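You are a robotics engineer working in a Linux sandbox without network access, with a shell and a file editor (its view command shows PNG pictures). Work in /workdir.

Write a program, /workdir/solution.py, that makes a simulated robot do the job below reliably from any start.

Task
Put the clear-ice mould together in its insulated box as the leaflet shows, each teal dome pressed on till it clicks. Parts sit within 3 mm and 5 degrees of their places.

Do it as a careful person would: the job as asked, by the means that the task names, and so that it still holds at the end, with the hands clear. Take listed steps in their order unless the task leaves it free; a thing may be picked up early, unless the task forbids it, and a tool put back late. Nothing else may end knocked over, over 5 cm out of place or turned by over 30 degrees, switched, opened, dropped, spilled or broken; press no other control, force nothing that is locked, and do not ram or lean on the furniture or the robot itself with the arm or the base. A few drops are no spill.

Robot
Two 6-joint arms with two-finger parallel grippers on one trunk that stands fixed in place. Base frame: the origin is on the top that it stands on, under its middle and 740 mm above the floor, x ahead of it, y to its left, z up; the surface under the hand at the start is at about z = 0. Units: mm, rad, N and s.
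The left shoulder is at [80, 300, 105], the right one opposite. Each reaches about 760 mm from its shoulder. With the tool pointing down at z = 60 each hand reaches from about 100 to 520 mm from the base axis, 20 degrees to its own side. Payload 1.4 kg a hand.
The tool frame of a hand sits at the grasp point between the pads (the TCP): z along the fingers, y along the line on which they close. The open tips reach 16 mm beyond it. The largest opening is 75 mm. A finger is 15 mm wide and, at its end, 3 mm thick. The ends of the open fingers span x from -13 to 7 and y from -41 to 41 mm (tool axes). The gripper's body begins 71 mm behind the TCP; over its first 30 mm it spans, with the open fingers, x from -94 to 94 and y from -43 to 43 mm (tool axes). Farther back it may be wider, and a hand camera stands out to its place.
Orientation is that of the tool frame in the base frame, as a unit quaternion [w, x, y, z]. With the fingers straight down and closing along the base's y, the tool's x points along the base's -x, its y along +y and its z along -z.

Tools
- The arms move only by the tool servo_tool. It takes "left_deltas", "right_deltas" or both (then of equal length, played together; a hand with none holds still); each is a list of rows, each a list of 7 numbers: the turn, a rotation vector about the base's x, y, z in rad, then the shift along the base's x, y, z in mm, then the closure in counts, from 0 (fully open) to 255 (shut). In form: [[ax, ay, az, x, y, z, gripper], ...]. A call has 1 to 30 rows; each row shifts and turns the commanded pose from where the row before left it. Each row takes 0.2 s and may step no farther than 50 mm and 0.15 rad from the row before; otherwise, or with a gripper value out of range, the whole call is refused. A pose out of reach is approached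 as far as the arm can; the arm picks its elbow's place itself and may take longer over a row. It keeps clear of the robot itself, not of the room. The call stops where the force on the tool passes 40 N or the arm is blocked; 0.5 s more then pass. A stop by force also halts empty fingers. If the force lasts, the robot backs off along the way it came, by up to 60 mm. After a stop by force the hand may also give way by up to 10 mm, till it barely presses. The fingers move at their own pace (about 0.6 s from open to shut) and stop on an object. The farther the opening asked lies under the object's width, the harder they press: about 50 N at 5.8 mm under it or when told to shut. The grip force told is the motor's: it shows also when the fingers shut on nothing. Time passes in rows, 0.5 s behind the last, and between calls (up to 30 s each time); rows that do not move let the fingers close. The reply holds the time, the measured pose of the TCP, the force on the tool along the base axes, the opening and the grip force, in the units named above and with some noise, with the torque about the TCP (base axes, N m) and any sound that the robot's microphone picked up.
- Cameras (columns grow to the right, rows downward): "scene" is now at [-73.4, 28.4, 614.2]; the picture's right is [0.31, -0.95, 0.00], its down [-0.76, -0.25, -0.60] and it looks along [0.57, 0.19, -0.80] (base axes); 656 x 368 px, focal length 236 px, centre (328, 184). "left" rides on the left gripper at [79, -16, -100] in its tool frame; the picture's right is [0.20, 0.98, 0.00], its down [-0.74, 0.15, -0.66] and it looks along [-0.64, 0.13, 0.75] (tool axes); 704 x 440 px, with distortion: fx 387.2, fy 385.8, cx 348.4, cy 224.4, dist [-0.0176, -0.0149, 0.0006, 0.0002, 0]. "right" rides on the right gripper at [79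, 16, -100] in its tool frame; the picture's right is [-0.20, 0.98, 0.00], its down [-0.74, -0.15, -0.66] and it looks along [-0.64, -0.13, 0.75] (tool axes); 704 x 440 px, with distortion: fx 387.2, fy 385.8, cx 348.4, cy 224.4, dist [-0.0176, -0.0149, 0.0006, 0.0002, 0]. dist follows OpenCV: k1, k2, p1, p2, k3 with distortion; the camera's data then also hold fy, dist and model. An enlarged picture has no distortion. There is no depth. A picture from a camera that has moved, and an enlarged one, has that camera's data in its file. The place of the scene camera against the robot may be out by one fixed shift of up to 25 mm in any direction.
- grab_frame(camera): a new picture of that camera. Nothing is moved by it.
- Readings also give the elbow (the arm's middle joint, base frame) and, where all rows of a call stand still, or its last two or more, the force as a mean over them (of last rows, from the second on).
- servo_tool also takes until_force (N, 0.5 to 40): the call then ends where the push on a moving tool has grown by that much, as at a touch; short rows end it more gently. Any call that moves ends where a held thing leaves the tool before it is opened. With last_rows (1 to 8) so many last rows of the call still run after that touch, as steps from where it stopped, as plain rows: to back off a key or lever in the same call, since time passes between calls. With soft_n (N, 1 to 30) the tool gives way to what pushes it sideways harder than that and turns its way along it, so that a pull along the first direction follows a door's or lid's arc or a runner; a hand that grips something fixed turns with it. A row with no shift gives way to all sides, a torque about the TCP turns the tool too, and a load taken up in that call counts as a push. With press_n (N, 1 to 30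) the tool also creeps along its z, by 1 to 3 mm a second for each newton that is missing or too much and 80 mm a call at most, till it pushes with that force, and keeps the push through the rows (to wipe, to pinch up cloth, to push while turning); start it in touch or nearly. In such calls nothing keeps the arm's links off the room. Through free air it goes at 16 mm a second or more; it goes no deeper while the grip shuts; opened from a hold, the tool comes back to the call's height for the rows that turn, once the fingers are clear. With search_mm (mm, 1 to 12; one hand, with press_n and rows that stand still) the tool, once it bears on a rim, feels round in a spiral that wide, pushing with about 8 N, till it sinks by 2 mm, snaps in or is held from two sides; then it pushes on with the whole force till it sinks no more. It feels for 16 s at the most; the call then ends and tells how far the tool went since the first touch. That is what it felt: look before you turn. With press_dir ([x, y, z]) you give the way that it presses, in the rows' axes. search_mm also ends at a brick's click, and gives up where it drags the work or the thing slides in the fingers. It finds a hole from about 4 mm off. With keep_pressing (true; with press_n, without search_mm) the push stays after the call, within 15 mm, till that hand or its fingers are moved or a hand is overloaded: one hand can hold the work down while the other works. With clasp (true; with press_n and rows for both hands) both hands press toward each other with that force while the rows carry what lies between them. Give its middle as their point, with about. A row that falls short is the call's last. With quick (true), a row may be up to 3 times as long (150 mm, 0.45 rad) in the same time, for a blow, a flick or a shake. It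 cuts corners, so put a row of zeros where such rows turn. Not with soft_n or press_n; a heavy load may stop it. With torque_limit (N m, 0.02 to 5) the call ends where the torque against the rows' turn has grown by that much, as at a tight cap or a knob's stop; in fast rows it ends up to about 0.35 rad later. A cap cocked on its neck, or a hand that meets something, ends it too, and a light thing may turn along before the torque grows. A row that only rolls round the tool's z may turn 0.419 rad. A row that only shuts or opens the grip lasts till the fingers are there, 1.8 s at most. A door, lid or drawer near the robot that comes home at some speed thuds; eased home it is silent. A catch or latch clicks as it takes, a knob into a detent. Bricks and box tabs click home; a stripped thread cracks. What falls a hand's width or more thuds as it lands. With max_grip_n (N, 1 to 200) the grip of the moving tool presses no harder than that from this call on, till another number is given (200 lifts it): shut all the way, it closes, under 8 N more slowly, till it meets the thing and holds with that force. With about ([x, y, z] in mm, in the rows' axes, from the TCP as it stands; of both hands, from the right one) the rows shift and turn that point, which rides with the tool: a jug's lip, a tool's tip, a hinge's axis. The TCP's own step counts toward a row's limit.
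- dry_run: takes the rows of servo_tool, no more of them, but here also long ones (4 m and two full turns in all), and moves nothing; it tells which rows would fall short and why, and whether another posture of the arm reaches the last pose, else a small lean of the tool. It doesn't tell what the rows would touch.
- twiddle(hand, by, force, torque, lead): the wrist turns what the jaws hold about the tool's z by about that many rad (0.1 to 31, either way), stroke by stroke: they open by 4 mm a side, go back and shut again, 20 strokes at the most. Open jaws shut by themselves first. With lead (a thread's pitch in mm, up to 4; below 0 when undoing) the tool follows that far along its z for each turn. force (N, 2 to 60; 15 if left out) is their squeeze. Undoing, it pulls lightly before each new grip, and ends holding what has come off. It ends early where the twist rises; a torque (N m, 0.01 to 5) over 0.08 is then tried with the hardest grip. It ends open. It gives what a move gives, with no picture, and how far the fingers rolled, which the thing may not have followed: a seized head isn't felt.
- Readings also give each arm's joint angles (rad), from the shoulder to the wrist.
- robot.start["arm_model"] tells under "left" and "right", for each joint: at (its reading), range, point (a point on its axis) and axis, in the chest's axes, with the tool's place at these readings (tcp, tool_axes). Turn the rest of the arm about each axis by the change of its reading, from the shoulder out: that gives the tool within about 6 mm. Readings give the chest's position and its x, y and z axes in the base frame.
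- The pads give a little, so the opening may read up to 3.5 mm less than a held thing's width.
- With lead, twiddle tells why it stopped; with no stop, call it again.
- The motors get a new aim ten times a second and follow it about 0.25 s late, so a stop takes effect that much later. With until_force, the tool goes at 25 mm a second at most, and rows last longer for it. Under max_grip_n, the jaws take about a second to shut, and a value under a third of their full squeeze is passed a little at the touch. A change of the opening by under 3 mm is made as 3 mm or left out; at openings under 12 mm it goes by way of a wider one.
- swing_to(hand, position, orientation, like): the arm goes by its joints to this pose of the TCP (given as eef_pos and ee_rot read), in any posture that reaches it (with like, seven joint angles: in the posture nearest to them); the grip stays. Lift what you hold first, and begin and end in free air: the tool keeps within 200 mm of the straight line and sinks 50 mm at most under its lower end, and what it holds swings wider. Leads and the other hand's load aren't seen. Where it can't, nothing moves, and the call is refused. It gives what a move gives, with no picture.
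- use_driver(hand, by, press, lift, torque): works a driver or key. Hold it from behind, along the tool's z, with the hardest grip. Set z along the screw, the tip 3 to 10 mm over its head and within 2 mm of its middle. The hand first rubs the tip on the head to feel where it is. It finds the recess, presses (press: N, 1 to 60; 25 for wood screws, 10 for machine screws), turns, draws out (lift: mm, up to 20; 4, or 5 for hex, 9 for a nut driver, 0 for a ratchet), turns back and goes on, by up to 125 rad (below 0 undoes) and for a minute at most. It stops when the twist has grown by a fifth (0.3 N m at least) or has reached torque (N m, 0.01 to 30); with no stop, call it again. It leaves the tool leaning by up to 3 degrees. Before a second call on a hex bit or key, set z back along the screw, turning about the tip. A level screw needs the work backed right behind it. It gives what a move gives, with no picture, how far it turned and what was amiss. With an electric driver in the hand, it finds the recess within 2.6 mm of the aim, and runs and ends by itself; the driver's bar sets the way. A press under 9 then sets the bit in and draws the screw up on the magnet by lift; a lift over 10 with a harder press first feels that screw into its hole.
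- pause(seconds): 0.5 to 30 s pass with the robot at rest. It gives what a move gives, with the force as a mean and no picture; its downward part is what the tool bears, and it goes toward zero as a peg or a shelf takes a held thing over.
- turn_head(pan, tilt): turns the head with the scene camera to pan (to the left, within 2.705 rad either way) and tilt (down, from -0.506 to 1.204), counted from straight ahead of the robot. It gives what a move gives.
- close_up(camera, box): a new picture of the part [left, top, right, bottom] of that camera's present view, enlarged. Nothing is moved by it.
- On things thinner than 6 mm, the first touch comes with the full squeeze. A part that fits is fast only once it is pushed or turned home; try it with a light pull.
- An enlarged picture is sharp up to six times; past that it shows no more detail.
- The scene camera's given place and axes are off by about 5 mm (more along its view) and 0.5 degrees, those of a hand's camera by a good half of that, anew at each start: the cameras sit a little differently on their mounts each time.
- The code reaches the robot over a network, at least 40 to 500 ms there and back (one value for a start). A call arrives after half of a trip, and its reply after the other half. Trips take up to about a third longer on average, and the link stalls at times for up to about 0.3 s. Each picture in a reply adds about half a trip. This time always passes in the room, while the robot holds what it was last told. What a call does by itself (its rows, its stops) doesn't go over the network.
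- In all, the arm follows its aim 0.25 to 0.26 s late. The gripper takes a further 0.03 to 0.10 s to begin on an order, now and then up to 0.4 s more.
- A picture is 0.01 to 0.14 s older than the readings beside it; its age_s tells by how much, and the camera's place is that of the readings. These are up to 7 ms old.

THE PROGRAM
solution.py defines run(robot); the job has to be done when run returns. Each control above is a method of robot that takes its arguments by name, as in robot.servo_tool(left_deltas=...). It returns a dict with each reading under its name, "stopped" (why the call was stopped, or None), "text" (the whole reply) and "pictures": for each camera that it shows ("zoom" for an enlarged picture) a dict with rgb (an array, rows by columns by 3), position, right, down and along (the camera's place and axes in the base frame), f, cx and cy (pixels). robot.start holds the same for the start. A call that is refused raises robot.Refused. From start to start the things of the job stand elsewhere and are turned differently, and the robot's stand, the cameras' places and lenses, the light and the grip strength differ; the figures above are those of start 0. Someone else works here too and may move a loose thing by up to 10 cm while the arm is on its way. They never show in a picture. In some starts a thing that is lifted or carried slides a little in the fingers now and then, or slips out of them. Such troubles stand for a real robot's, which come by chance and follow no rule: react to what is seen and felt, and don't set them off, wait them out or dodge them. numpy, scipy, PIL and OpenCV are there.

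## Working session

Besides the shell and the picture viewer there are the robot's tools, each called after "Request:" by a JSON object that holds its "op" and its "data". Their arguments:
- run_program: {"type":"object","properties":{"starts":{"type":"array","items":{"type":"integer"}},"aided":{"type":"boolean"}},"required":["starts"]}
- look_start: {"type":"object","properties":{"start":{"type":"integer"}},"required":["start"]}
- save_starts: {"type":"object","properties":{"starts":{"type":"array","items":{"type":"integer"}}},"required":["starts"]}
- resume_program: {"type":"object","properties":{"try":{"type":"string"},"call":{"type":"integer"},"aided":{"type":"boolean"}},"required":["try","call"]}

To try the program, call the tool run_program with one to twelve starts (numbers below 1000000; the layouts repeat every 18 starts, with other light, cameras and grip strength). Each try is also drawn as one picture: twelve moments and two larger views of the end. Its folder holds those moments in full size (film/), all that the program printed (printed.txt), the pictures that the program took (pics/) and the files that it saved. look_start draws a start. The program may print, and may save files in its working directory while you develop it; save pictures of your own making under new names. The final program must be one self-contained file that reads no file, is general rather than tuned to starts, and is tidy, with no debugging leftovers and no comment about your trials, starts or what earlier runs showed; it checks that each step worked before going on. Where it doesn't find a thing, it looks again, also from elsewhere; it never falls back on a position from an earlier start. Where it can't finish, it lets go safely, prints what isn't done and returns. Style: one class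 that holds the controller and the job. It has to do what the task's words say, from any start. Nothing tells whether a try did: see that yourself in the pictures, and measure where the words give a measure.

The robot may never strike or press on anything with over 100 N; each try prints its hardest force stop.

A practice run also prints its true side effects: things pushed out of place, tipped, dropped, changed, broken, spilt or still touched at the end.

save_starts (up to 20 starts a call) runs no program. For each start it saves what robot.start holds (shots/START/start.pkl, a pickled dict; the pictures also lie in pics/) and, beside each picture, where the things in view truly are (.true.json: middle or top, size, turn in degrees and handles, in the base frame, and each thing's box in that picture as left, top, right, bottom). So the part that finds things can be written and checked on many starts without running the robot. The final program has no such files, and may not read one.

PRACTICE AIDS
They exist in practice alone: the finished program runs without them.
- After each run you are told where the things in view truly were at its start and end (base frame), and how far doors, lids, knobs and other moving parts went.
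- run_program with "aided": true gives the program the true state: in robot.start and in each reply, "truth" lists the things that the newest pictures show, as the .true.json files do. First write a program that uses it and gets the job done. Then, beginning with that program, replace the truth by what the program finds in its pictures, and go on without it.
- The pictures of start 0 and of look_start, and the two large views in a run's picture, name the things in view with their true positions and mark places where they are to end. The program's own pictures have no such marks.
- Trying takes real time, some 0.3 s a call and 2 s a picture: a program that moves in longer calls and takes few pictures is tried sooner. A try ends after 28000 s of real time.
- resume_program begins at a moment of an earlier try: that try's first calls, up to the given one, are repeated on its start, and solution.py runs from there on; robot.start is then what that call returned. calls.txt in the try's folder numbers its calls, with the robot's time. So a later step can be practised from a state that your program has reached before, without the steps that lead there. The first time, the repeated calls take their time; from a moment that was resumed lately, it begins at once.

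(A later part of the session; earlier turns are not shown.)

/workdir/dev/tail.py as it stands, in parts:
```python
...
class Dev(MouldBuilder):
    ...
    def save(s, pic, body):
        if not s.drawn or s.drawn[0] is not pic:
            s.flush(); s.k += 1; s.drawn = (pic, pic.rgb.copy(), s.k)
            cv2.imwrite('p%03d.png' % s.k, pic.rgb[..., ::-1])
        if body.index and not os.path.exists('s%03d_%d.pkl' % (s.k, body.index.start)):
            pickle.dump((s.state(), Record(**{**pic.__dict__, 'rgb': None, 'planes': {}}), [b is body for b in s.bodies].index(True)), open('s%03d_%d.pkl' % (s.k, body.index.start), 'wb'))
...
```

```bash
cd /workdir && sed -n 430,480p runs/026_start117/calls.txt | cut -c1-200; ls runs/026_start117/pics | grep png | sed -n 1,400p | tr '\n' ' '
```

```text
430 795.1 s close_up
431 802.5 s servo_tool
432 805.1 s servo_tool
433 805.6 s grab_frame
434 808.0 s servo_tool
435 808.5 s grab_frame
436 810.4 s servo_tool
437 811.5 s servo_tool
438 812.5 s servo_tool
439 813.5 s servo_tool
440 814.6 s servo_tool
441 818.5 s servo_tool
442 820.6 s servo_tool
443 822.7 s servo_tool
444 823.8 s swing_to
445 829.3 s servo_tool
446 829.8 s grab_frame
447 832.7 s servo_tool
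448 833.9 s servo_tool
449 835.2 s servo_tool
450 836.4 s servo_tool
451 837.7 s servo_tool
452 838.1 s grab_frame
453 839.8 s servo_tool
454 841.2 s servo_tool
455 842.4 s servo_tool
456 843.6 s servo_tool
457 844.1 s grab_frame
458 845.6 s servo_tool
459 846.1 s grab_frame
460 847.6 s servo_tool
461 848.8 s servo_tool
462 849.3 s grab_frame
463 851.8 s servo_tool
464 853.1 s servo_tool
465 854.7 s servo_tool
466 856.3 s servo_tool
467 858.1 s servo_tool
468 858.7 s grab_frame
469 863.9 s servo_tool
470 864.3 s close_up
471 889.7 s close_up
472 891.0 s swing_to
473 897.9 s servo_tool
474 901.8 s servo_tool
475 902.2 s grab_frame
476 904.5 s servo_tool
477 904.9 s grab_frame
478 907.0 s servo_tool
479 908.2 s servo_tool
480 909.5 s servo_tool
000_left.png 000_right.png 000_scene.png 006_scene.png 007_zoom.png 010_right.png 012_right.png 017_left.png 020_left.png 023_scene.png 024_zoom.png 025_zoom.png 026_zoom.png 027_zoom.png 029_zoom.png 030_zoom.png 031_zoom.png 032_zoom.png 033_zoom.png 035_zoom.png 036_zoom.png 037_zoom.png 038_zoom.png 039_zoom.png 040_zoom.png 043_left.png 046_left.png 057_zoom.png 058_left.png 066_zoom.png 067_left.png 071_left.png 081_left.png 084_zoom.png 085_zoom.png 087_left.png 090_left.png 097_zoom.png 098_left.png 105_zoom.png 106_left.png 113_left.png 121_left.png 129_left.png 144_left.png 147_zoom.png 149_zoom.png 151_left.png 153_left.png 160_zoom.png 161_left.png 167_zoom.png 168_left.png 172_left.png 175_left.png 190_left.png 192_zoom.png 193_zoom.png 195_left.png 198_left.png 207_zoom.png 208_left.png 212_zoom.png 213_left.png 215_left.png 226_left.png 228_zoom.png 229_zoom.png 233_left.png 235_left.png 241_zoom.png 242_left.png 247_zoom.png 248_left.png 257_left.png 260_zoom.png 261_zoom.png 263_right.png 265_right.png 272_right.png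 275_right.png 281_right.png 284_zoom.png 285_zoom.png 288_left.png 290_left.png 297_left.png 300_left.png 306_left.png 309_zoom.png 310_zoom.png 312_left.png 314_left.png 325_left.png 328_left.png 334_left.png 336_zoom.png 337_zoom.png 340_right.png 342_right.png 351_right.png 355_right.png 358_right.png 371_zoom.png 375_left.png 377_left.png 385_left.png 388_left.png 402_zoom.png 404_left.png 406_left.png 413_left.png 419_left.png 421_left.png 423_left.png 437_zoom.png 440_left.png 442_left.png 448_left.png 452_left.png 457_left.png 459_left.png 464_left.png 476_left.png 478_zoom.png 479_zoom.png 483_left.png 485_left.png 496_left.png 502_left.png 507_left.png 510_left.png 513_left.png 519_left.png 521_zoom.png 522_zoom.png 527_right.png 529_right.png 538_right.png 541_right.png 545_right.png 548_right.png 560_scene.png 561_zoom.png 562_zoom.png 564_left.png 566_left.png 574_left.png 575_zoom.png 577_zoom.png 579_left.png 582_left.png 591_left.png 598_left.png 605_left.png 608_zoom.png 609_zoom.png 610_zoom.png 611_zoom.png 
```

```bash
cd /workdir && ls runs/026_start116/pics | grep png | tr '\n' ' '; echo; cat runs/026_start116/printed.txt | head; echo ---; cat runs/026_start117/printed.txt | head; python3 - <<'E'
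import json,glob,os
for s in (116,117):
    d=f'runs/026_start{s}'
    calls=[l.split() for l in open(d+'/calls.txt')]
    pc=[(int(c[0]),c[3]) for c in calls if len(c)>3 and c[3] in('grab_frame','close_up')]
    pics=sorted(p for p in os.listdir(d+'/pics') if p.endswith('.png') and not p.startswith('000'))
    print(s,len(pc),len(pics))
    for (n,k),p in zip(pc,pics):
        if (s==116 and 270<n<385) or (s==117 and 400<n<500): print(n,k,p,end=' | ')
    print()
E
```

```text
000_left.png 000_right.png 000_scene.png 006_scene.png 007_zoom.png 011_right.png 014_right.png 019_left.png 022_left.png 025_scene.png 026_zoom.png 027_zoom.png 028_zoom.png 029_zoom.png 030_zoom.png 032_zoom.png 033_zoom.png 034_zoom.png 035_zoom.png 036_zoom.png 037_zoom.png 038_zoom.png 040_zoom.png 041_zoom.png 042_zoom.png 045_left.png 048_left.png 056_zoom.png 057_left.png 065_zoom.png 066_left.png 075_left.png 085_left.png 088_zoom.png 089_zoom.png 091_left.png 094_left.png 101_zoom.png 102_left.png 107_zoom.png 108_left.png 112_left.png 116_left.png 125_left.png 128_zoom.png 129_zoom.png 131_left.png 133_left.png 142_zoom.png 143_left.png 147_zoom.png 148_left.png 161_left.png 163_zoom.png 164_zoom.png 166_left.png 169_left.png 175_zoom.png 176_left.png 183_zoom.png 184_left.png 196_left.png 198_zoom.png 199_zoom.png 202_left.png 205_scene.png 206_zoom.png 207_zoom.png 209_left.png 211_left.png 218_zoom.png 219_left.png 227_zoom.png 228_left.png 230_left.png 233_left.png 243_left.png 245_zoom.png 246_zoom.png 248_right.png 250_right.png 257_right.png 264_right.png 272_right.png 275_right.png 281_right.png 284_zoom.png 285_zoom.png 287_left.png 289_left.png 297_left.png 304_left.png 306_left.png 312_left.png 315_zoom.png 316_zoom.png 318_left.png 320_left.png 327_left.png 330_left.png 332_left.png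 338_left.png 340_zoom.png 341_zoom.png 344_right.png 346_right.png 348_right.png 349_zoom.png 350_zoom.png 351_zoom.png 353_zoom.png 354_zoom.png 355_zoom.png 359_scene.png 360_zoom.png 361_zoom.png 363_right.png 365_right.png 378_right.png 385_right.png 389_right.png 407_zoom.png 410_left.png 412_left.png 422_left.png 426_left.png 438_zoom.png 441_left.png 443_left.png 452_left.png 459_left.png 461_left.png 474_zoom.png 477_right.png 479_right.png 488_right.png 495_right.png 500_right.png 508_right.png 510_zoom.png 511_zoom.png 513_left.png 515_left.png 521_left.png 528_left.png 534_left.png 540_left.png 542_zoom.png 543_zoom.png 546_left.png 548_left.png 559_left.png 563_left.png 569_left.png 576_left.png 582_left.png 584_zoom.png 585_zoom.png 586_zoom.png 587_zoom.png 
---
116 157 157
272 grab_frame 312_left.png | 274 close_up 315_zoom.png | 275 close_up 316_zoom.png | 277 grab_frame 318_left.png | 279 grab_frame 320_left.png | 285 grab_frame 327_left.png | 288 grab_frame 330_left.png | 290 grab_frame 332_left.png | 296 grab_frame 338_left.png | 298 close_up 340_zoom.png | 299 close_up 341_zoom.png | 301 grab_frame 344_right.png | 303 grab_frame 346_right.png | 305 grab_frame 348_right.png | 306 close_up 349_zoom.png | 307 close_up 350_zoom.png | 308 close_up 351_zoom.png | 309 close_up 353_zoom.png | 310 close_up 354_zoom.png | 311 close_up 355_zoom.png | 314 grab_frame 359_scene.png | 315 close_up 360_zoom.png | 316 close_up 361_zoom.png | 318 grab_frame 363_right.png | 320 grab_frame 365_right.png | 332 grab_frame 378_right.png | 339 grab_frame 385_right.png | 343 grab_frame 389_right.png | 360 close_up 407_zoom.png | 363 grab_frame 410_left.png | 365 grab_frame 412_left.png | 375 grab_frame 422_left.png | 379 grab_frame 426_left.png | 
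117 156 156
404 grab_frame 452_left.png | 408 grab_frame 457_left.png | 410 grab_frame 459_left.png | 415 grab_frame 464_left.png | 427 grab_frame 476_left.png | 429 close_up 478_zoom.png | 430 close_up 479_zoom.png | 433 grab_frame 483_left.png | 435 grab_frame 485_left.png | 446 grab_frame 496_left.png | 452 grab_frame 502_left.png | 457 grab_frame 507_left.png | 459 grab_frame 510_left.png | 462 grab_frame 513_left.png | 468 grab_frame 519_left.png | 470 close_up 521_zoom.png | 471 close_up 522_zoom.png | 475 grab_frame 527_right.png | 477 grab_frame 529_right.png | 486 grab_frame 538_right.png | 489 grab_frame 541_right.png | 493 grab_frame 545_right.png | 495 grab_frame 548_right.png | 
```

```bash
cd /workdir && cat src/e_job.py
```

```text
# ---------------------------------------------------------------- the controller and the job

# An arm's errors in the filter, and how large they may be.
OFFSET, PLAY, BACKLASH, SAG, BASE, TOOL, DRIFT, MOUNT = (slice(6 * i, 6 * i + 6) for i in range(8))
ARM_DOUBT = np.r_[[.015] * 3, .055, .035, .035, [.0012] * 6, [.0015] * 6, 0, .005, .005, .02, .02, 0,
                  [.01] * 3, [6] * 3, [.02] * 3, [3] * 3, [.002] * 3, [.5] * 3, [.004] * 3, 1.7, 1.7, 3]
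PICTURE_DOUBT = np.array([.0004, .0004, .0006, .08, .08, .2])
GRIP_DOUBT = np.array([.012, .03, .008, 1.2, .3, 1.2])
SLIDE_DOUBT = np.array([.004, .05, .003, 2, .1, 2])
UNSEATED_DOUBT = np.array([.04, .04, .02, 4, 4, 4])
NUDGE_DOUBT = np.array([0, 0, .002, .4, .4, 0])
DEAD_BAND = np.array([.0018, .0015, .002, .0018, .002, .0025])
LIFTS = [(0, 0), (.15, 0), (.3, 0), (.5, 0), (.75, 0), (0, .3), (.2, .25), (.4, .4), (0, .6), (.7, .5)]
PARKS = np.array([(1.05, -.35, .25, -.25, 0, 0), (.1, .3, -.3, -.2, 0, 0), (1.8, .3, -.3, -.2, 0, 0)])
SPOTS = [(420, 300), (260, 0), (260, 500), (420, 620), (540, 0), (420, -300), (200, -200)]      # where the hands look for things
ARM_BASES = [(*shoulder(hand)[:2], 0, *size) for hand in SIDE for size in ((38, 102, 3, 65), (0, 0, 63, 150))]
GUARD = 8                   # by about so much the robot keeps its hands off those bases
PRESS = 32                  # the hardest push on a dome
DETOUR = 4                  # the cost of putting a part down on the way
MOVES = 30                  # the most that are tried in all


def level(T):
    """The frame at a pose's origin that has the base's axes, as seen from that pose."""
    return pose(T[:3, :3].T)


def on_table(body, across, turn):
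    """The doubt about the pose of a thing on the table."""
    slanted = np.sin(lean(body.T)) > .3
    rocked = slanted and body.kind.rocks
    return np.array([.002 + .35 * turn * rocked] * 2 + [turn * (slanted or not body.kind.round), across, across, .3 + rocked])


class MouldBuilder:
    def __init__(self, robot):
        self.robot, self.bodies, self.arms, self.cleared, self.setbacks, self.clicks = robot, [], {}, [], [], 0
        self.x, self.P = np.zeros(0), np.zeros((0, 0))
        self.scene = self.allot([.01] * 3 + [13] * 3)
        self.box = self.holder = None
        self.overviews, self.known, self.clutter = {}, [], np.full((1, 1, 1), 1e3)
        for hand in SIDE:
            limits = (np.array(robot.start['arm_model'][hand]['range'])[[0, 1, 3, 4, 5, 6]].T - JOINT_ZERO) * JOINT_SIGN[hand]
            self.arms[hand] = Record(errors=self.allot(ARM_DOUBT), low=limits.min(0), high=limits.max(0), q=None, command=None,
                                     aim=None, opening=75, gap=75, load=None, parked=None, anchored=False)
            self.arms[hand].low[2] = -1.22
            self.x[self.arms[hand].errors][BACKLASH] = -.002 * np.array([1, 0, 0, .5, 1, .7])
        self.read(robot.start)

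    # ------------------------------------------------------------ the filter

    def allot(self, doubt):
        n = len(self.x)
        self.x, self.P = np.r_[self.x, np.zeros(len(doubt))], np.pad(self.P, (0, len(doubt)))
        self.P[n:, n:] = np.diag(np.square(doubt))
        return slice(n, len(self.x))

    def add_body(self, kind):
        self.bodies.append(Record(kind=kind, T=None, origin=None, hand=None, seat=None, index=self.allot(np.ones(6))))
        return self.bodies[-1]

    def riders(self, body):
        return [body] + [rider for other in self.bodies if other.seat and other.seat.on is body for rider in self.riders(other)]

    def loosen(self, body, doubt, frame=np.eye(4)):
        """Adds to the doubt about a body's pose. What rides on it moves with it."""
        root = np.zeros((len(self.x), 6))
        for rider in self.riders(body):
            root[rider.index] = adjoint(inv(rider.T) @ body.T @ frame) * doubt
        self.P += root @ root.T

    def reset(self, body, T, doubt, frame=np.eye(4)):
        body.T, self.P[body.index], self.P[:, body.index] = T, 0, 0
        self.loosen(body, doubt, frame)

    def attach(self, part, seat):
        """Takes a part to lie in a seat, within its play."""
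        part.T, part.seat = self.seat_pose(seat), seat
        carried = adjoint(inv(part.T) @ seat.on.T)
        self.P[part.index] = carried @ self.P[seat.on.index]
        self.P[:, part.index] = self.P[:, seat.on.index] @ carried.T
        self.loosen(part, part.kind.play)

    def unsettle(self):
        """After a touch, the box may have been nudged and its parts shifted within their play."""
        self.loosen(self.box, NUDGE_DOUBT)
        for part in self.riders(self.box)[1:]:
            self.attach(part, part.seat)

    def read(self, reply):
        """Takes in the readings. What an arm's model does not explain is forgotten as the arm moves on.
        After a stop, the robot commands both arms from about where they stand."""
        halted = reply.get('stopped') or 'out of reach' in reply.get('text', '')
        for hand, arm in self.arms.items():
            q = (np.array(reply[hand + '_joint angles'])[[0, 1, 3, 4, 5, 6]] - JOINT_ZERO) * JOINT_SIGN[hand]
            T, points, axes = forward(hand, q)
            J = np.cross(axes, T[:3, 3] - points)
            q += np.linalg.solve(J @ J.T + 200 ** 2 * np.eye(6), J @ (reply[hand + '_eef_pos'] - T[:3, 3]))
            step = np.zeros(6) if arm.q is None else q - arm.q
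            keep = np.ones(len(ARM_DOUBT))
            keep[PLAY] = np.exp(-np.maximum(np.abs(step) - .0008, 0) / .003)
            keep[DRIFT] = np.exp(-max(norm(step) - .003, 0) / .6)
            F, k = np.diag(keep), arm.errors
            F[PLAY, BACKLASH] = np.diag((1 - keep[PLAY]) * np.sign(step))
            self.x[k], self.P[k] = F @ self.x[k], F @ self.P[k]
            self.P[:, k] = self.P[:, k] @ F.T
            self.P[k, k] += np.diag((1 - keep ** 2) * ARM_DOUBT ** 2)
            arm.q, arm.gap, arm.force = q, reply[hand + '_finger_gap'], np.array(reply[hand + '_contact_force'])
            if halted or arm.command is None:
                arm.command, arm.aim, arm.anchored = forward(hand, q)[0], q, False
        return not halted

    def tool_model(self, hand, q):
        """Where the tool truly is at these readings."""
        e = self.x[self.arms[hand].errors]
        T = forward(hand, q + e[OFFSET] + e[PLAY] + e[SAG] * gravity_load(*forward(hand, q)))[0]
        return shift(shoulder(hand)) @ twist(e[BASE]) @ shift(-shoulder(hand)) @ T @ twist(e[TOOL] + e[DRIFT])

    def postures(self, hand, T):
        """The readings at which the tool truly has these poses."""
        aim = T
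        for _ in range(4):
            aim = T @ inv(self.tool_model(hand, inverse(hand, aim))) @ aim
        return inverse(hand, aim)

    def tool(self, hand):
        return self.tool_model(hand, self.arms[hand].q)

    def where(self, body):
        return self.tool(body.hand) @ body.T if body.hand else body.T

    def tool_slopes(self, hand):
        """The tool's twist for a change in each of the filter's numbers."""
        arm, J = self.arms[hand], np.zeros((6, len(self.x)))
        T, points, axes = forward(hand, arm.q)
        own = J[:, arm.errors]
        own[:, OFFSET] = own[:, PLAY] = np.r_[axes.T, np.cross(points, axes).T]
        own[:, SAG] = own[:, OFFSET] * gravity_load(T, points, axes)
        own[:, BASE] = adjoint(shift(shoulder(hand)))
        own[:, TOOL] = own[:, DRIFT] = adjoint(self.tool(hand))
        return J

    def camera(self, pic):
        """The camera's true pose, and its twist for a change in each of the filter's numbers."""
        if pic.camera == 'scene':
            e, J = self.x[self.scene], np.zeros((6, len(self.x)))
            T = shift(e[3:]) @ pic.told @ pose(rot(e[:3]))
            J[:, self.scene] = np.c_[adjoint(T)[:, :3], np.eye(6)[:, 3:]]
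            return T, J
        k, J = self.arms[pic.camera].errors, self.tool_slopes(pic.camera)
        T = self.tool(pic.camera) @ camera_mount(pic.camera) @ twist(self.x[k][MOUNT])
        J[:, k][:, MOUNT] = adjoint(T)
        return T, J

    def arm_solids(self, camera):
        """What hides things from a camera of the arms, in the base frame."""
        solids = []
        for hand, arm in self.arms.items():
            solids += moved(self.tool(hand), gripper_solids(arm.gap))
            if hand != camera:
                solids += moved(self.tool(hand), [block((30, 110), (-40, 40), (-135, -88)), block((-85, 0), (-40, 40), (-200, -100))])
                centres = link_spheres(forward(hand, arm.q)[1])
                for ends in ([0, 3], [3, 7], [7, 8]):
                    solids.append(hull(np.concatenate([c + corners(*[(-32, 32)] * 3) for c in centres[ends]])))
        return solids

    def cover(self, pic, body):
        """The solids that may hide a body, in the base frame."""
        solids = [s for other in self.bodies if other is not body and other.T is not None
                  and norm(self.where(other)[:3, 3] - self.where(body)[:3, 3]) < 300
                  for s in moved(self.where(other), other.kind.form.solids)]
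        if body.kind.foot and not body.hand and body.seat is None:
            solids += moved(body.T, [block((-130, 130), (-90, 90), (-6, 14.5))])
        return solids + self.arm_solids(pic.camera)

    def fit(self, pic, body, form=None):
        """Fits a body to a picture, and leaves the filter as it is."""
        camera, J = self.camera(pic)
        T = self.where(body)
        H = adjoint(inv(T)) @ ((self.tool_slopes(body.hand) if body.hand else 0) - J)
        if body.index:
            H[:, body.index] += np.eye(6)
        noise = adjoint(inv(T) @ pose(camera[:3, :3], T[:3, 3])) * PICTURE_DOUBT
        cover = moved(inv(camera), self.cover(pic, body)) if body.index else []
        fit = fit_outline(pic, form or body.kind.form, inv(camera) @ T, H @ self.P @ H.T + noise @ noise.T, cover)
        if fit.share:
            fit.gain = self.P @ H.T @ inv(fit.root).T
            fit.T = T @ twist(fit.gain[body.index] @ fit.u) if body.index else T
        return fit

    def take_in(self, fit, trust=1.):
        """With little trust the estimate follows the fit, but keeps enough doubt for a finer search."""
        self.x += fit.gain @ fit.u
        self.P -= fit.gain @ (np.eye(6) - inv(np.eye(6) + trust * fit.information)) @ fit.gain.T
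        for body in self.bodies:
            if body.T is not None:
                body.T = body.T @ twist(self.x[body.index])
            self.x[body.index] = 0

    def track(self, pic, body, least=.52):
        """Takes in what a picture shows of a body, and tells whether it was seen. If much of its outline is missing,
        it may have slid or been pushed, so it is tried farther off; what is settled is moved only on strong evidence."""
        fit = self.fit(pic, body)
        if body.index and fit.share < .75 and fit.points > 25:
            before = self.P.copy()
            if body.hand:
                self.loosen(body, 3 * SLIDE_DOUBT, inv(body.T) @ shift(PAD))
            elif body.seat:
                self.loosen(body, UNSEATED_DOUBT)
            else:
                self.loosen(body, on_table(body, *body.kind.sought) / 2, level(body.T))
            wide = self.fit(pic, body)
            settled = body.seat or body is self.box
            if wide.share > max(.65, fit.share + .15) and wide.hits - fit.hits > (45 if settled else .2 * fit.hits):
                fit = wide
            else:
                self.P = before
        if fit.share >= least:
            self.take_in(fit)
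        return fit.share >= least

    # ------------------------------------------------------------ looking

    def shoot(self, camera):
        """A new picture. The wait lets the arm come to rest, as a picture is older than its readings."""
        time.sleep(.15)
        return picture(camera, self.robot.grab_frame(camera=camera)['pictures'][camera])

    def enlarge(self, pic, *bodies, margin=15):
        """A new picture of the part of a camera's view that holds these bodies."""
        points = np.concatenate([apply(inv(self.camera(pic)[0]) @ self.where(b), extent(b.kind, margin)) for b in bodies])
        uv = np.clip(project(pic, points), 0, pic.size)
        half = pic.size / 2 * np.clip((np.ptp(uv, axis=0) / pic.size).max(), 1 / 6, 1)
        middle = np.clip((uv.min(0) + uv.max(0)) / 2, half, pic.size - half)
        reply = self.robot.close_up(camera=pic.camera, box=[int(v) for v in np.r_[middle - half, middle + half]])
        return picture(pic.camera, reply['pictures']['zoom'])

    def look(self, camera, *bodies, least=.52):
        """Tracks the bodies in one new picture, and tells whether any of the first was seen, and whether the last was."""
        pic = self.enlarge(self.overviews['start'], *bodies) if camera == 'scene' else self.shoot(camera)
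        seen = [self.track(pic, body, .4 if body.hand else least) for body in bodies]
        return np.array([any(seen[:-1]), seen[-1]])

    def calibrate_camera(self, pic):
        self.track(pic, Record(kind=Record(form=finger_shape(75)), T=np.eye(4), hand=pic.camera, index=None), least=.4)

    def calibrate_arm(self, hand):
        """Finds an arm's errors from two views of the box. A view that does not fit well is left out."""
        views = 0
        for roll in (-.7, .7, 0, -1.2, 1.2):
            if views < 2 and self.view(hand, apply(self.box.T, (0, 0, 60)), 330, roll):
                pic = self.shoot(hand)
                self.calibrate_camera(pic)
                before = self.x.copy(), self.P.copy(), self.box.T
                for trust in (1e-4, 1e-3, 0):
                    fit = self.fit(pic, self.box, BOX.whole)
                    if fit.share:
                        self.take_in(fit, trust)
                if fit.share > .68 and self.track(pic, self.box):
                    views += 1
                else:
                    self.x, self.P, self.box.T = before

    def loose(self, kind):
        return [b for b in self.bodies if b.kind is kind and b.seat is None and b.T is not None and not b.hand]

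    def missing(self, kind):
        return kind.count - sum(b.kind is kind and b.T is not None for b in self.bodies)

    def forget(self, *kinds):
        for kind in kinds:
            for body in self.loose(kind):
                body.T = None

    def guesses(self, pic, kind):
        if kind is not LONG:
            return blobs(pic, self.camera(pic)[0], kind, 7)
        shorts = [b.T for b in self.loose(SHORT)]
        if len(shorts) < 2:
            return []
        way = shorts[1][:3, 3] - shorts[0][:3, 3]
        self.holder = pose(spin(Z, np.arctan2(way[1], way[0])), shorts[0][:3, 3] + way / 2)
        away = np.sign(self.holder[:3, 1] @ (self.holder[:3, 3] - self.box.T[:3, 3]))
        return [self.holder @ shift(row * away * 36.2 * Y) for row in (1, 2, -1, -2)]

    def suppose(self, body, T):
        body.T = T
        self.reset(body, T, on_table(body, *body.kind.sought), level(T) @ shift(body.kind.middle * (T[:3, 2] - Z)))
< truncated lines 291-590 >
...      part.hand, arm.load = hand, part
        self.reset(part, T, GRIP_DOUBT, inv(T) @ shift(PAD))
        return True

    def lift(self, hand):
        start = self.tool(hand)
        self.glide(hand, backed(start, 18, True), 6)
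        self.glide(hand, backed(start, 70, self.arms[hand].load.kind.foot))

    def seat_pose(self, seat):
        """A seat's pose. Round parts stand upright in theirs."""
        T = seat.on.T @ seat.T
        return T if seat.on is self.box else pose(self.box.T[:3, :3], T[:3, 3])

    def marks(self, seat):
        """What a seat is sighted by: the box and the parts that carry the seat."""
        if seat.on is self.box:
            return [self.box] + [b for b in self.bodies if b.kind is LONG and b.seat and b.seat is not seat]
        return self.marks(seat.on.seat)[:1] + self.marks(seat.on.seat)[1:] * (seat.on.kind is not DECK) + [seat.on]

    def put(self, hand, part, seat, turn):
        """Brings the held part over its seat, lines it up by sight and lowers it. Tells whether it went home."""
        kind, (gate, drop) = part.kind, seat.route[0]

        def aim(T, height=0):
            return self.tool_model(hand, raised(hand, self.postures(hand, self.seat_pose(seat) @ T @ turn @ inv(part.T)), height))

        if not self.travel(hand, self.postures(hand, backed(aim(gate, drop), 20))):
            return False
        clicks = self.clicks
        for _ in range(3):
            self.loosen(part, SLIDE_DOUBT, inv(part.T) @ shift(PAD))
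            seen = np.full(2, not seat.final)
            for n in range(5):
                if not kind.round and n < 2:
                    seen |= self.look('scene', self.box, part)
                seen |= self.look(hand, *self.marks(seat), part)
                if self.line_up(hand, aim(gate, drop), self.keys(part), kind.slack) and n:
                    break
            if seen.all() and self.lower(hand, part, seat.route, aim) or kind is DOME and self.clicks > clicks:
                return True
            self.glide(hand, aim(gate, drop + 8), 8)
            self.anchor(hand)
            self.unsettle()
        return False

    def put_back(self, hand):
        part = self.arms[hand].load
        self.put(hand, part, self.resting_place(part.kind, part.origin), np.eye(4))

    def keys(self, part):
        """The ends of a held part's foot, in the tool's frame."""
        return apply(part.T, np.outer((-1, 1), X) * part.kind.footprint[0])

    def lower(self, hand, part, route, aim):
        """Follows a part's route. It is sunk by the shoulder joint alone, which moves it straight down."""
        arm = self.arms[hand]
        for n, (T, drop) in enumerate(route):
            if n:
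                self.glide(hand, aim(T, drop), 3)
            if n and drop:
                self.line_up(hand, aim(T, drop), self.keys(part), part.kind.slack, 4)
            for force in (0, 0, 4, 8, None):
                above = self.where(part)[2, 3] - (aim(T) @ part.T)[2, 3]
                if above < (part.kind.fall - .5 if force else 1.5) or force is None:
                    break
                self.send(hand, raised(hand, arm.q, -np.linspace(0, above + 1, int(above / 3) + 2)[1:]), -force * Z)
            if above > part.kind.fall:
                return False
        return True

    def press(self, hand, clicks):
        """Presses a dome on, harder step by step, till one more click has been heard."""
        arm = self.arms[hand]
        start = arm.q
        for force in np.linspace(6, min(PRESS, hardest_press(hand, start)), 8):
            if self.clicks > clicks or not self.send(hand, [raised(hand, start, -8)], -force * Z):
                break
        self.send(hand, [arm.q], -4 * Z)
        return self.clicks > clicks

    def let_go(self, hand):
        """Takes the push off the held part, opens the fingers and draws back."""
        arm = self.arms[hand]
        part, arm.load = arm.load, None
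        T, part.hand = self.where(part), None
        self.reset(part, T, np.r_[.03, .03, .01, 2, 2, 2.5])
        self.send(hand, [arm.q])
        self.grip(hand, part.kind.release)
        start = self.tool(hand)
        self.glide(hand, backed(start, 24, part.kind.foot), 8)
        self.glide(hand, backed(start, 70, part.kind.foot))

    def in_place(self, part):
        off, (a, b, _) = inv(self.seat_pose(part.seat)) @ part.T, part.kind.footprint
        points = corners((-a, a), (-b, b), [part.kind.height / 2])
        return norm(apply(off, points) - points).max() < 3 and lean(off) < np.radians(5)

    def seated(self, part, seat, hand=None):
        """Tells by sight whether a part sits in its seat: with the hand that has put it there and from the head, and in
        doubt with each hand again. One that is not to be seen there has to be looked for."""
        self.attach(part, seat)
        last = None
        for cameras in ([hand, 'scene'] if hand else ['scene'], ['left'], ['right']):
            self.unsettle()
            seen = False
            for camera in cameras:
                if camera == 'scene':
                    self.park(*SIDE)
                if 'scene' in cameras or self.view(camera, part.T[:3, 3], 230):
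                    seen |= self.look(camera, *self.marks(seat), part, least=.6)[-1]
            if seen and self.in_place(part):
                return True
            last = part.T if seen else last
        part.T = part.seat = None
        if last is not None:
            self.reset(part, last, UNSEATED_DOUBT / 2)
        return False

    # ------------------------------------------------------------ planning

    def ratings(self, kind, T, obstacles, route=None):
        return np.array([self.rate(hand, kind, T, obstacles, route) for hand in SIDE])

    def transfer(self, part, seat, take, put):
        """The best hand and hold to bring a part to a seat, from the ratings of both places."""
        both, turns = take.min(1) + put.min(1), part.kind.turns
        h, g = np.unravel_index(both.argmin(), both.shape)
        first, second = turns[take[h, :, g].argmin()], turns[put[h, :, g].argmin()]
        return Record(part=part, seat=seat, hand=list(SIDE)[h], cost=both[h, g], hold=first @ part.kind.grips[g], turn=second @ inv(first))

    def resting_place(self, kind, T):
        above = level(T) @ shift(2 * kind.foot * Z) @ inv(level(T))
        return Record(on=self.box, T=inv(self.box.T) @ T, route=[(above, 12), (np.eye(4), 0)], final=False)

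    def detour(self, part, take, put):
        """The moves to places from which a part can go on to its seat: along its groove, or where the table is cleared."""
        kind, obstacles, places, moves = part.kind, self.obstacles(part), [], []
        if kind is SHORT and not self.in_box(part.T):
            shares = (.4, 1, 2)[:1 if self.loose(SHORT)[1:] else 3]
            places = [[part.T @ shift((inv(part.T) @ self.holder)[0, 3] * share * X)] for share in shares]
        if kind.round:
            spots = [p for p in self.cleared if all(norm(b.T[:2, 3] - p[:2]) > 70 for b in self.bodies if b.T is not None)]
            same = np.eye(4) if self.in_box(part.T) else shift(part.T[:3, 3] * (-1, -1, 0)) @ part.T
            rests = [pair for a, b in kind.rests if lean(part.T) > .3 for pair in zip(lying(kind, a), cycle(lying(kind, b)))]
            places = [shift(p) @ np.array(rest) for p in spots for rest in rests + [[same]]]
        rate = cache(lambda key: self.ratings(kind, np.frombuffer(key).reshape(4, 4), obstacles))
        rated = [[rate(T.tobytes()) for T in poses] for poses in places]
        onward = np.min([put] + [r[0] + put.min() + DETOUR for poses, r in zip(places, rated) if lean(poses[-1]) < .3 < lean(poses[0])], 0)
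        for poses, again in zip(places, rated):
            seat = self.resting_place(kind, poses[0])
            move = self.transfer(part, seat, take, again[0])
            move.cost += min(self.transfer(part, seat, again[-1], onward).cost, put.min() + 5 * DETOUR + lean(poses[-1])) + DETOUR
            moves.append(move)
        return moves

    def plan(self, kind, seats):
        """Chooses the next move: the hardest seat first, and with it the part that leaves the best for the rest."""
        parts = self.loose(kind)
        stray = next((p for p in parts if self.in_box(p.T)), None)
        if stray:
            parts, seats = [stray], [min(seats, key=lambda s: norm((self.seat_pose(s) - stray.T)[:3, 3]))]
        poses = [self.seat_pose(s) for s in seats]
        take = [self.ratings(kind, p.T, self.obstacles(p)) for p in parts]
        put = [self.ratings(kind, T, self.obstacles(stray), kind.route) for T in poses]
        last = [self.ratings(kind, T, self.obstacles(stray, [(kind, o) for o in poses if o is not T]), kind.route).min() for T in poses]
        first = int(np.argmax(np.minimum(last, 50) + [1e-3 * b.min() for b in put]))
        moves = {(i, j): self.transfer(p, s, take[i], put[j]) for i, p in enumerate(parts) for j, s in enumerate(seats)}

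        def burden(order):
            return sum(min(moves[i, j].cost, 12) * (1 + .2 * (j == first)) for j, i in enumerate(order) if i < len(parts))

        orders = [order for order in permutations(range(max(len(parts), len(seats))), len(seats)) if order[first] < len(parts)]
        ranked = [(order[first], first) for order in sorted(orders, key=burden)] + sorted(moves, key=lambda pair: moves[pair].cost)
        for i, j in dict.fromkeys(ranked):
            detours = self.detour(parts[i], take[i], put[j]) if moves[i, j].cost > DETOUR + 3 else []
            best = min([moves[i, j]] + detours, key=lambda move: move.cost)
            if np.isfinite(best.cost):
                return best
        return None

    # ------------------------------------------------------------ the job

    def carry(self, move):
        """Makes one move. A part that does not go in is put back, and a hold that failed is rated worse from then on."""
        hand, part, seat, kind = move.hand, move.part, move.seat, move.part.kind
        part.origin = part.T
        if not self.take_hold(hand, part, move.hold):
            self.setbacks.append((hand, part.origin @ move.hold))
            part.T = None
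            if kind is LONG:
                self.forget(SHORT, LONG)
            elif kind.fallen:
                self.search(self.shoot(hand), kind)
            if self.in_box(part.origin) and seat.final:
                self.check(move)
            return
        part.origin, clicks = self.where(part), self.clicks
        if kind.foot and not seat.final:
            self.glide(hand, shift((self.seat_pose(seat) - part.origin)[:3, 3] + 2 * Z) @ self.tool(hand), 6)
            return self.let_go(hand)
        self.lift(hand)
        home = self.put(hand, part, seat, move.turn)
        if not home:
            self.put_back(hand)
        clicked = home and kind is DOME and seat.final and self.press(hand, clicks)
        self.let_go(hand)
        if clicked:
            part.seat = seat
        elif seat.final and (home or self.in_box(part.origin)):
            self.check(move)
        elif kind.fallen:
            part.T = None
        if seat.final and not part.seat:
            self.setbacks.append((hand, self.seat_pose(seat) @ move.turn @ move.hold))

    def check(self, move):
        """Looks whether the part of a move sits in its seat. A dome that has not clicked still counts as loose."""
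        if self.seated(move.part, move.seat, move.hand) and move.part.kind is DOME:
            move.part.seat = None

    def empty_seats(self):
        """The steps that are still to be done, in their order, each with its empty seats."""
        steps = []
        for kind, carrier, places in STEPS:
            seats = [Record(on=b, T=T, route=kind.route, final=True) for b in self.bodies if b.kind is carrier and (b.seat or b is self.box)
                     for T in places if not any(p.seat and p.seat.on is b and np.allclose(p.seat.T, T) for p in self.bodies)]
            steps += [(kind, seats)] * bool(seats)
        return steps

    def survey(self):
        """Finds the box, calibrates both arms on it, and finds the parts."""
        for hand in SIDE:
            self.calibrate_camera(picture(hand, self.robot.start['pictures'][hand]))
        self.keep_overview('start', picture('scene', self.robot.start['pictures']['scene']))
        self.find(BOX)
        if self.missing(BOX):
            raise RuntimeError('the box was not found')
        self.box = self.loose(BOX)[0]
        self.calibrate_arm('right')
        self.calibrate_arm('left')
        self.find(SHORT, LONG, DECK, CUP, DOME, VENT, spots=())

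    def inspect(self):
        """With the hands clear, checks that the vents, which lie loosely on top of it all, are still in their places."""
        for part in self.riders(self.box):
            if part.kind is VENT:
                self.seated(part, part.seat)

    def next_move(self, kind, seats):
        """Finds the parts of a kind, chooses a move and sights its seat from the head. Without a move, it looks anew."""
        kinds = [SHORT] * (kind is LONG) + [kind]
        for postures, spots in ((1, ()), (len(PARKS), SPOTS), (0, SPOTS)):
            self.find(*kinds, postures=postures, spots=spots)
            self.park(*SIDE)
            move = self.loose(kind) and self.plan(kind, seats)
            if move:
                self.unsettle()
                self.look('scene', *self.marks(move.seat))
                return move
            self.forget(*kinds)
        raise RuntimeError(f'no {kind.name} was found that a hand can bring to its place')

    def assemble(self):
        for _ in range(MOVES):
            if not self.empty_seats():
                self.inspect()
            if not self.empty_seats():
                return
            move = self.next_move(*self.empty_seats()[0])
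            try:
                self.carry(move)
            except InterruptedError:
                move.part.T = move.part.hand = self.arms[move.hand].load = None
                self.glide(move.hand, backed(self.tool(move.hand), 60, True))
                if move.seat.final:
                    self.check(move)
        raise RuntimeError('too many moves have failed')

    def run(self):
        try:
            self.survey()
            self.assemble()
        except (RuntimeError, np.linalg.LinAlgError, self.robot.Refused) as error:
            print(f'Stopped: {error}.')
        for hand in (hand for hand, arm in self.arms.items() if arm.load):
            with suppress(InterruptedError, np.linalg.LinAlgError, self.robot.Refused):
                self.put_back(hand)
            self.let_go(hand)
        for kind, _, _ in STEPS:
            left = kind.count - sum(b.kind is kind and b.seat is not None for b in self.bodies)
            if left:
                print(f'Not in place: {left} x {kind.name}')
        self.park(*SIDE)


def run(robot):
    MouldBuilder(robot).run()
```

```bash
cd /workdir && python3 - <<'E'
from PIL import Image, ImageDraw
def sheet(d,names,out,w=520,cols=3):
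    ims=[Image.open(f'{d}/pics/{n}.png').convert('RGB') for n in names]
    h=int(w*440/704)
    S=Image.new('RGB',(w*cols,h*((len(ims)+cols-1)//cols)))
    for i,(im,n) in enumerate(zip(ims,names)):
        im=im.resize((w,h)); ImageDraw.Draw(im).text((4,4),n,fill=(255,0,0)); S.paste(im,(w*(i%cols),h*(i//cols)))
    S.save(out)
sheet('runs/026_start116',['344_right','346_right','348_right','359_scene','363_right','365_right','378_right','385_right','389_right','407_zoom','410_left','412_left'],'/tmp/s116.png')
sheet('runs/026_start117',['479_zoom','483_left','485_left','496_left','502_left','507_left','510_left','513_left','519_left','521_zoom','522_zoom','527_right'],'/tmp/s117.png')
E
sed -n 291,590p src/e_job.py
```

```text
        self.loosen(body, np.r_[0, 0, 0, body.kind.groove, 0, 0])

    def best_fit(self, pic, body, poses):
        """Tries a body in these poses, the likeliest first, and leaves it supposed near the one that fits best."""
        def attempt(T):
            self.suppose(body, T)
            return self.fit(pic, body)

        def merit(fit):
            return fit.hits * fit.share ** 2

        fits = [attempt(poses[0])]
        fits += [attempt(T) for T in poses[1:] if fits[0].share < body.kind.sure]
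        for count in (4, 2, 1):
            fits = [attempt(fit.T) for fit in sorted(fits, key=merit)[-count:] if fit.share > .4]
        return fits[0] if fits else None

    def taken(self, kind, T, without=None):
        """Tells whether this place is that of the box or of a known thing of this kind."""
        others = [b for b in self.bodies if b.T is not None and not b.hand and b is not without and (b.kind is kind or b.kind is BOX)]
        return any(outside(apply(inv(b.T) @ T, kind.middle * Z), *b.kind.footprint) < (22 if b.kind is SHORT else 8) for b in others)

    def search(self, pic, kind):
        """Looks in a picture for the things of a kind that are not known yet, standing or fallen over."""
        eye = self.camera(pic)[0][:3, 3]
        for T in self.guesses(pic, kind):
            if self.taken(kind, T) or not self.missing(kind):
                continue
            body = next((b for b in self.bodies if b.kind is kind and b.T is None), None) or self.add_body(kind)
            self.suppose(body, T)
            near, away = self.enlarge(pic, body, margin=25), (T[:3, 3] - eye) * (1, 1, 0) / eye[2]
            rests = [shift(away * (kind.middle - apply(rest, kind.middle * Z)[2])) @ T @ rest
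                     for angle in kind.fallen for rest in lying(kind, angle)]
            fit = self.best_fit(near, body, [T] + rests)
            whole = len(trace(near, kind.form, inv(self.camera(near)[0]) @ body.T, []).uv)
            if fit and fit.share > kind.least and fit.hits > kind.least * whole / 2 and not self.taken(kind, fit.T, body):
                self.take_in(fit)
                self.known.append(hull(apply(body.T, extent(kind, kind.blur + 6))))
            else:
                body.T = None

    def find(self, *kinds, postures=len(PARKS), spots=SPOTS):
        """Looks for all things of these kinds: from the head, from the head with the arms elsewhere, then with the hands."""
        known = len(self.known)
        for posture in range(postures):
            if any(map(self.missing, kinds)):
                self.park(*SIDE, posture=posture)
                self.keep_overview(posture, self.shoot('scene'))
                for kind in filter(self.missing, kinds):
                    self.search(self.overviews[posture], kind)
        for x, y in spots:
            hand = 'left' if y > 0 else 'right'
            if any(map(self.missing, kinds)) and self.view(hand, (x, y, 0), 380):
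                pic = self.shoot(hand)
                for kind in filter(self.missing, kinds):
                    self.search(pic, kind)
        if len(self.known) > known:
            self.map_clutter()

    def keep_overview(self, name, pic):
        self.overviews[name], pic.arms = pic, self.arm_solids('scene')

    def map_clutter(self):
        """Maps what else lies on the table: whatever the overviews show that is neither table, arm nor part."""
        self.clutter = distance_field(carve([(pic, self.camera(pic)[0], pic.arms + self.known) for pic in self.overviews.values()]))

    def view(self, hand, point, distance, roll=0.):
        """Brings a hand's camera to look at a point."""
        mount = camera_mount(hand)
        R = tool_turn(np.arange(0, 2 * np.pi, .2)[:, None], np.radians(np.arange(-30, 30, 6))).reshape(-1, 3, 3)
        self.park(other_hand(hand))
        q = self.postures(hand, pose(R, point - R @ apply(mount, distance * unit((0, -.25, 1)))))
        cost = self.strain(hand, q) + 3 * self.crowding(hand, q, self.obstacles(), 75, 30).max(0) + (q[:, 5] - roll) ** 2 / 2
        return cost.min() < 6 and self.travel(hand, q[cost.argmin()], 75)

    # ------------------------------------------------------------ room to move

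    def obstacles(self, without=None, more=()):
        """What stands on the table, as upright blocks."""
        rows = [(0, 0, 0, 0, 0, 40, 700)]                                                       # the head's mast
        if self.box:
            rows.append((self.box.T[0, 3] + 220, self.box.T[1, 3], 0, 110, 150, 0, 300))       # the leaflet behind the box
        placed = [(b.kind, b.T) for b in self.bodies if b.T is not None and not b.hand and b is not without]
        for kind, T in placed + list(more):
            if kind.round and lean(T) > .3:
                rows.append((*apply(T, kind.middle * Z)[:2], 0, *kind.footprint, heights(kind, T).max()))
            else:
                rows += [(*apply(T, (x, y, 0))[:2], heading(T), a, b, r, T[2, 3] + top) for x, y, a, b, r, top in kind.bulk]
        return np.array(rows)

    def crowding(self, hand, q, obstacles, gap, wary=0., load=None):
        """How near these postures come to what is known, and to the clutter: 1 at a touch, and falling off with the clearance."""
        spheres = hand_spheres(hand, gap)
        if load:
            points = apply(load.T, extent(load.kind, 0))
            spheres = np.r_[spheres, np.c_[points, np.tile((2, 4), (len(points), 1))]]
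        told, joints, _ = forward(hand, q)
        links, other = link_spheres(joints), other_hand(hand)
        radius, soft = np.r_[spheres[:, 3:], np.tile((42, 15), (5, 1))].T
        true, told = (np.concatenate([apply(T, spheres[:, :3]), links[:, 4:]], 1) for T in (self.tool_model(hand, q), told))
        room, own = np.minimum(true[..., 2], clearance(true, obstacles)), clearance(told, ARM_BASES)
        clutter = ndimage.map_coordinates(self.clutter, np.moveaxis(true - VOXELS[0, 0, 0], -1, 0) / CELL, order=1, mode='nearest')
        clutter = np.minimum(clutter, own - GUARD)
        other_gripper = apply(self.tool(other), [(0, 0, -30), (50, 0, -100), (-44, 0, -90)])
        for centre in np.r_[link_spheres(forward(other, self.arms[other].q)[1]), other_gripper]:
            own = np.minimum(own, norm(told - centre) - 75)
        for i in range(3):
            own[:, :-5] = np.minimum(own[:, :-5], norm(told[:, :-5] - links[:, i, None]) - 35)
        depth = np.array([np.maximum((radius - room) / (soft + wary), (radius - own) / (soft + wary + 8)),
                          (radius - clutter) / (soft + wary + 8)]).max(2)
        return np.exp(np.minimum(depth, 0)) + np.maximum(depth, 0)

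    def margins(self, hand, q, bend):
        """How far the joints are from their limits, with the elbow kept bent by so much more."""
        return np.minimum(q - self.arms[hand].low - np.eye(6)[2] * bend, self.arms[hand].high - q)

    def strain(self, hand, q):
        margin = self.margins(hand, q, .2)
        cost = np.exp(-margin / .12).sum(-1) * 3 + .3 * q[..., 4] ** 4 + .04 * q[..., 5] ** 2
        return np.where((margin > .045).all(-1) & (np.abs(q[..., 4]) < 1.25), cost, np.inf)

    def rate(self, hand, kind, T, obstacles, route=None):
        """The cost of each turn of a part at T and each hold on it: to take it there, or to bring it there by a route."""
        T = shift(max(-heights(kind, T).min(), 0) * Z) @ T
        holds = (kind.turns[:, None] @ kind.grips).reshape(-1, 4, 4)
        tools, tight = T @ holds, route or self.in_box(T)
        if route:
            ready = shift(route[0][1] * Z) @ T @ route[0][0] @ holds
            stops = [T @ route[-1][0] @ holds if kind is CUP else tools, ready, backed(ready, 20)]
        else:
            stops = [tools] + [backed(tools, back, kind.foot) for back in (35, 70)]
        tilt = np.arccos(np.clip(-tools[:, 2, 2], -1, 1))
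        cost = np.where((tilt < 1.15) & (np.abs(tools[:, 2, 1]) < .12), 0, np.inf)
        for stop in stops:
            i = np.flatnonzero(np.isfinite(cost))
            q = self.postures(hand, stop[i])
            strain = self.strain(hand, q)
            if route is DOME.route and stop is tools:
                strain = np.maximum(strain, self.strain(hand, q + yielding(hand, q, -12 * Z)))
                strain += np.maximum(PRESS - hardest_press(hand, q), 0) / 4
            fine = np.isfinite(strain)
            crowding, clutter = self.crowding(hand, q[fine], obstacles, kind.release if tight else kind.opening)
            strain[fine] += np.where(crowding < 1, 3 * crowding, np.inf) + 4.5 * clutter
            cost[i] = np.maximum(cost[i], strain)
        for failed in (tool for h, tool in self.setbacks if h == hand):
            cost += (norm((tools - failed)[:, :3, 3]) < 30) * (1.5 + 2 * (norm((tools - failed)[:, :3, :3].reshape(-1, 9)) < .4))
        cost += tilt ** 2 / 2 + 2 * np.maximum(tilt - .55, 0)
        return cost.reshape(len(kind.turns), -1) + (apply(kind.grips, [PAD])[:, 0, 0] / 90) ** 2

    def in_box(self, T):
        return outside(apply(inv(self.box.T), T[:3, 3]), *BOX.footprint) < -8

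    # ------------------------------------------------------------ moving

    def send(self, hand, path, force=0 * Z):
        """Leads the joints through a path. A moving joint's aim runs ahead of it by its friction, and further if it
        has stalled; the others are relieved. With a force, the aims lie beyond by as much as the joints yield to it."""
        arm, rows = self.arms[hand], []
        last, lead, aim = arm.q, arm.aim - arm.q - DROOP, arm.q + DROOP
        for q in [*path, path[-1]]:
            way = np.sign(q - last) * (np.abs(q - last) > DEAD_BAND)
            friction = FRICTION + LOAD_FRICTION * np.abs(gravity_load(*forward(hand, q)))
            lead = np.where(way, way * (friction + .8 * np.clip(lead * way - friction, 0, .8 * friction)), lead)
            aim, last = np.where(way, q + DROOP + lead, aim), np.where(way, q, last)
            T = forward(hand, np.clip(aim + yielding(hand, q, force), arm.low + .012, arm.high - .012))[0]
            turn, step = rotvec(T @ inv(arm.command)), T[:3, 3] - arm.command[:3, 3]
            n = int(max(norm(turn) / .145, norm(step) / 48)) + 1
            turn, step = np.round(turn / n, 4), np.round(step / n, 1)       # as finely as the robot takes them
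            rows += [[*turn.tolist(), *step.tolist()]] * n
            arm.command, arm.aim, arm.parked = pose(rot(n * turn) @ arm.command[:3, :3], arm.command[:3, 3] + n * step), aim, None
        return self.play(hand, rows)

    def play(self, hand, rows, **options):
        """Plays rows of turns and shifts, and tells whether they all ran."""
        arm = self.arms[hand]
        rows = [row + [int(round(255 * (1 - arm.opening / 75)))] for row in rows]
        for i in range(0, len(rows), 30):
            reply = self.robot.servo_tool(**{hand + '_deltas': rows[i:i + 30]}, **options)
            self.clicks += 'snap' in reply['text'] or 'click' in reply['text']
            if not self.read(reply):
                break
        if arm.load and arm.gap < max(arm.load.kind.width - 6, 1.5):
            raise InterruptedError(f'the {arm.load.kind.name} has slipped out')
        return not reply['stopped']

    def glide(self, hand, goal, step=15.):
        """Moves the tool along a straight line. Where that is out of reach, the shoulder joint alone gives it the height."""
        arm, start = self.arms[hand], self.tool(hand)
        turn, way = rotvec(goal @ inv(start)), goal[:3, 3] - start[:3, 3]
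        n = int(max(norm(way) / step, norm(turn) / step * 200, np.abs(self.postures(hand, goal) - arm.q).max() / .06)) + 1
        s = np.linspace(0, 1, n + 1)
        path = self.postures(hand, pose(rot(np.outer(s, turn)) @ start[:3, :3], start[:3, 3] + np.outer(s, way)))
        fine = np.flatnonzero((self.margins(hand, path, .1) > .012).all(1) | (s == 0))
        near = fine[np.abs(s[:, None] - s[fine]).argmin(1)]
        self.send(hand, raised(hand, path[near], (s - s[near]) * way[2])[1:])

    def travel(self, hand, goal, opening=None):
        """Moves the arm by its joints, and tells whether it got there."""
        arm = self.arms[hand]
        for lifts in (LIFTS, LIFTS[3:]):
            self.anchor(hand)
            path = self.path(hand, goal, lifts, max(arm.gap, opening or 0))
            arm.opening = opening or arm.opening
            self.send(hand, path)
            if np.abs(arm.q - goal).max() < .08:
                self.anchor(hand)
                return True
        return False

    def path(self, hand, goal, lifts, gap):
        """The postures on the way to a goal, raised by as much as gives the arm room."""
        arm = self.arms[hand]
        s = np.linspace(0, 1, 61)[:, None]
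        along, up = smooth((s - .12) / .76), smooth(np.minimum(s, 1 - s) / .3)
        obstacles, best = self.obstacles(), (np.inf, None)
        for lift in lifts:
            path = np.clip(arm.q + along * (goal - arm.q) - up * np.r_[0, lift, 0, 0, 0], arm.low + .02, arm.high - .02)
            T = forward(hand, path)[0]
            pace = np.max([norm(np.diff(T[:, :3, 3], axis=0)) / 38, norm(np.diff(path, axis=0)) / .15,
                           norm(np.diff(T[:, :3, :3], axis=0).reshape(-1, 9)) / .17], 0) + 1e-6
            crowding = self.crowding(hand, path[1:], obstacles, gap, 20, arm.load).max(0)
            cost = pace @ (1 + 40 * crowding ** 2) + 1000 * np.maximum(crowding - .9, 0).sum()
            cost += 10 * np.maximum(110 - wrist_reach(hand, path), 0).sum()
            if cost < best[0]:
                best = cost, path, np.r_[0, pace.cumsum()]
        _, path, pace = best
        n = int(pace[-1]) + 4
        speed = np.minimum(np.minimum(np.arange(1, n + 1) / 2.5, np.arange(n, 0, -1) ** 1.5 / 8), 1)
        at = speed.cumsum() / speed.sum() * pace[-1]
        return np.stack([np.interp(at, pace, joint) for joint in path.T], 1)

    def park(self, *hands, posture=0):
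        for hand in hands:
            if self.arms[hand].parked != posture and self.travel(hand, PARKS[posture] * (SIDE[hand], 1, 1, 1, 1, 1)):
                self.arms[hand].parked = posture

    def anchor(self, hand):
        """Makes the robot's command known, by giving it outright."""
        arm = self.arms[hand]
        if not arm.anchored:
            aim = raised(hand, arm.q, 15)
            T = forward(hand, aim)[0]
            with suppress(self.robot.Refused):
                reply = self.robot.swing_to(hand=hand, position=T[:3, 3].tolist(),
                                            orientation=np.roll(Rotation.from_matrix(T[:3, :3]).as_quat(), 1).tolist())
                arm.command, arm.aim, arm.anchored = T, aim, True
                self.read(reply)

    def line_up(self, hand, goal, points, slack, tries=6):
        """Brings points that ride on the tool to where they are at the goal. The fine work is done by the wrist, and by
        the shoulder for the height, as the big joints move in jerks. Tells whether the points were there already."""
        arm = self.arms[hand]
        for n in range(tries):
            at = apply(self.tool(hand), points)
            miss = apply(goal, points) - at
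            rise = miss[:, 2].mean() * (abs(miss[:, 2].mean()) > 2.2)
            if norm(miss[:, :2]).max() < slack and not rise:
                return n == 0
            if norm(miss[:, :2].mean(0)) > 4.5 and n < 2:
                self.glide(hand, goal, 4)
                continue
            _, pivots, axes = forward(hand, arm.q)
            J = np.cross(axes[3:], at[:, None] - pivots[3:])[..., :2].transpose(0, 2, 1).reshape(-1, 3)
            wrist = np.linalg.solve(J.T @ J + 15 ** 2 * np.eye(3), J.T @ miss[:, :2].ravel())
            self.send(hand, [raised(hand, arm.q, .8 * rise) + np.r_[0, 0, 0, .9 * wrist]])
        return False

    def grip(self, hand, opening, **options):
        self.arms[hand].opening = opening
        self.play(hand, [[0.] * 6] * (7 if opening == 0 else 3), **options)

    # ------------------------------------------------------------ handling a part

    def take_hold(self, hand, part, hold):
        """Goes to a part by sight and closes the fingers on it. Tells whether they hold it."""
        kind, arm = part.kind, self.arms[hand]
        opening = kind.release if self.in_box(part.T) else kind.opening
        self.park(other_hand(hand))
        if not self.travel(hand, self.postures(hand, backed(part.T @ hold, 70, kind.foot)), opening):
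            return False
        for back, least in ((28, .7 if lean(part.T) > .3 else .5), (0, .4)):
            self.loosen(part, on_table(part, 3, .06 if kind.round else .015), level(part.T))
            if not self.look(hand, part, least=least)[-1]:
                self.glide(hand, backed(part.T @ hold, 70, kind.foot))
                return False
            if back == 0:
                self.line_up(hand, backed(part.T @ hold, 28, kind.foot), [PAD], 2.5)
            self.glide(hand, backed(part.T @ hold, back, kind.foot), 8)
        self.line_up(hand, part.T @ hold, [PAD] if kind.round else [PAD - 30 * X, PAD + 30 * X], .8, 4)
        miss = inv(self.tool(hand) @ shift(PAD)) @ part.T @ hold @ shift(PAD)
        if norm(miss[:3, 3]) < (5 if kind.round else 7):
            self.grip(hand, 0, max_grip_n=kind.squeeze)
        if not kind.width - 3.8 < arm.gap < kind.width + 2:
            self.grip(hand, opening)
            self.glide(hand, backed(self.tool(hand), 70, kind.foot))
            return False
        if kind.holes or kind.round and not self.in_box(part.T):
            self.cleared += [apply(part.T, (x, 0, 0)) * (1, 1, 0) for x in kind.holes or [0]]
        T = shift(PAD) @ pose(spin(Y, rotvec(miss)[1]), miss[:3, 3] * (1, 0, 1)) @ shift(-PAD) @ inv(hold)
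        part.hand, arm.load = hand, part
```

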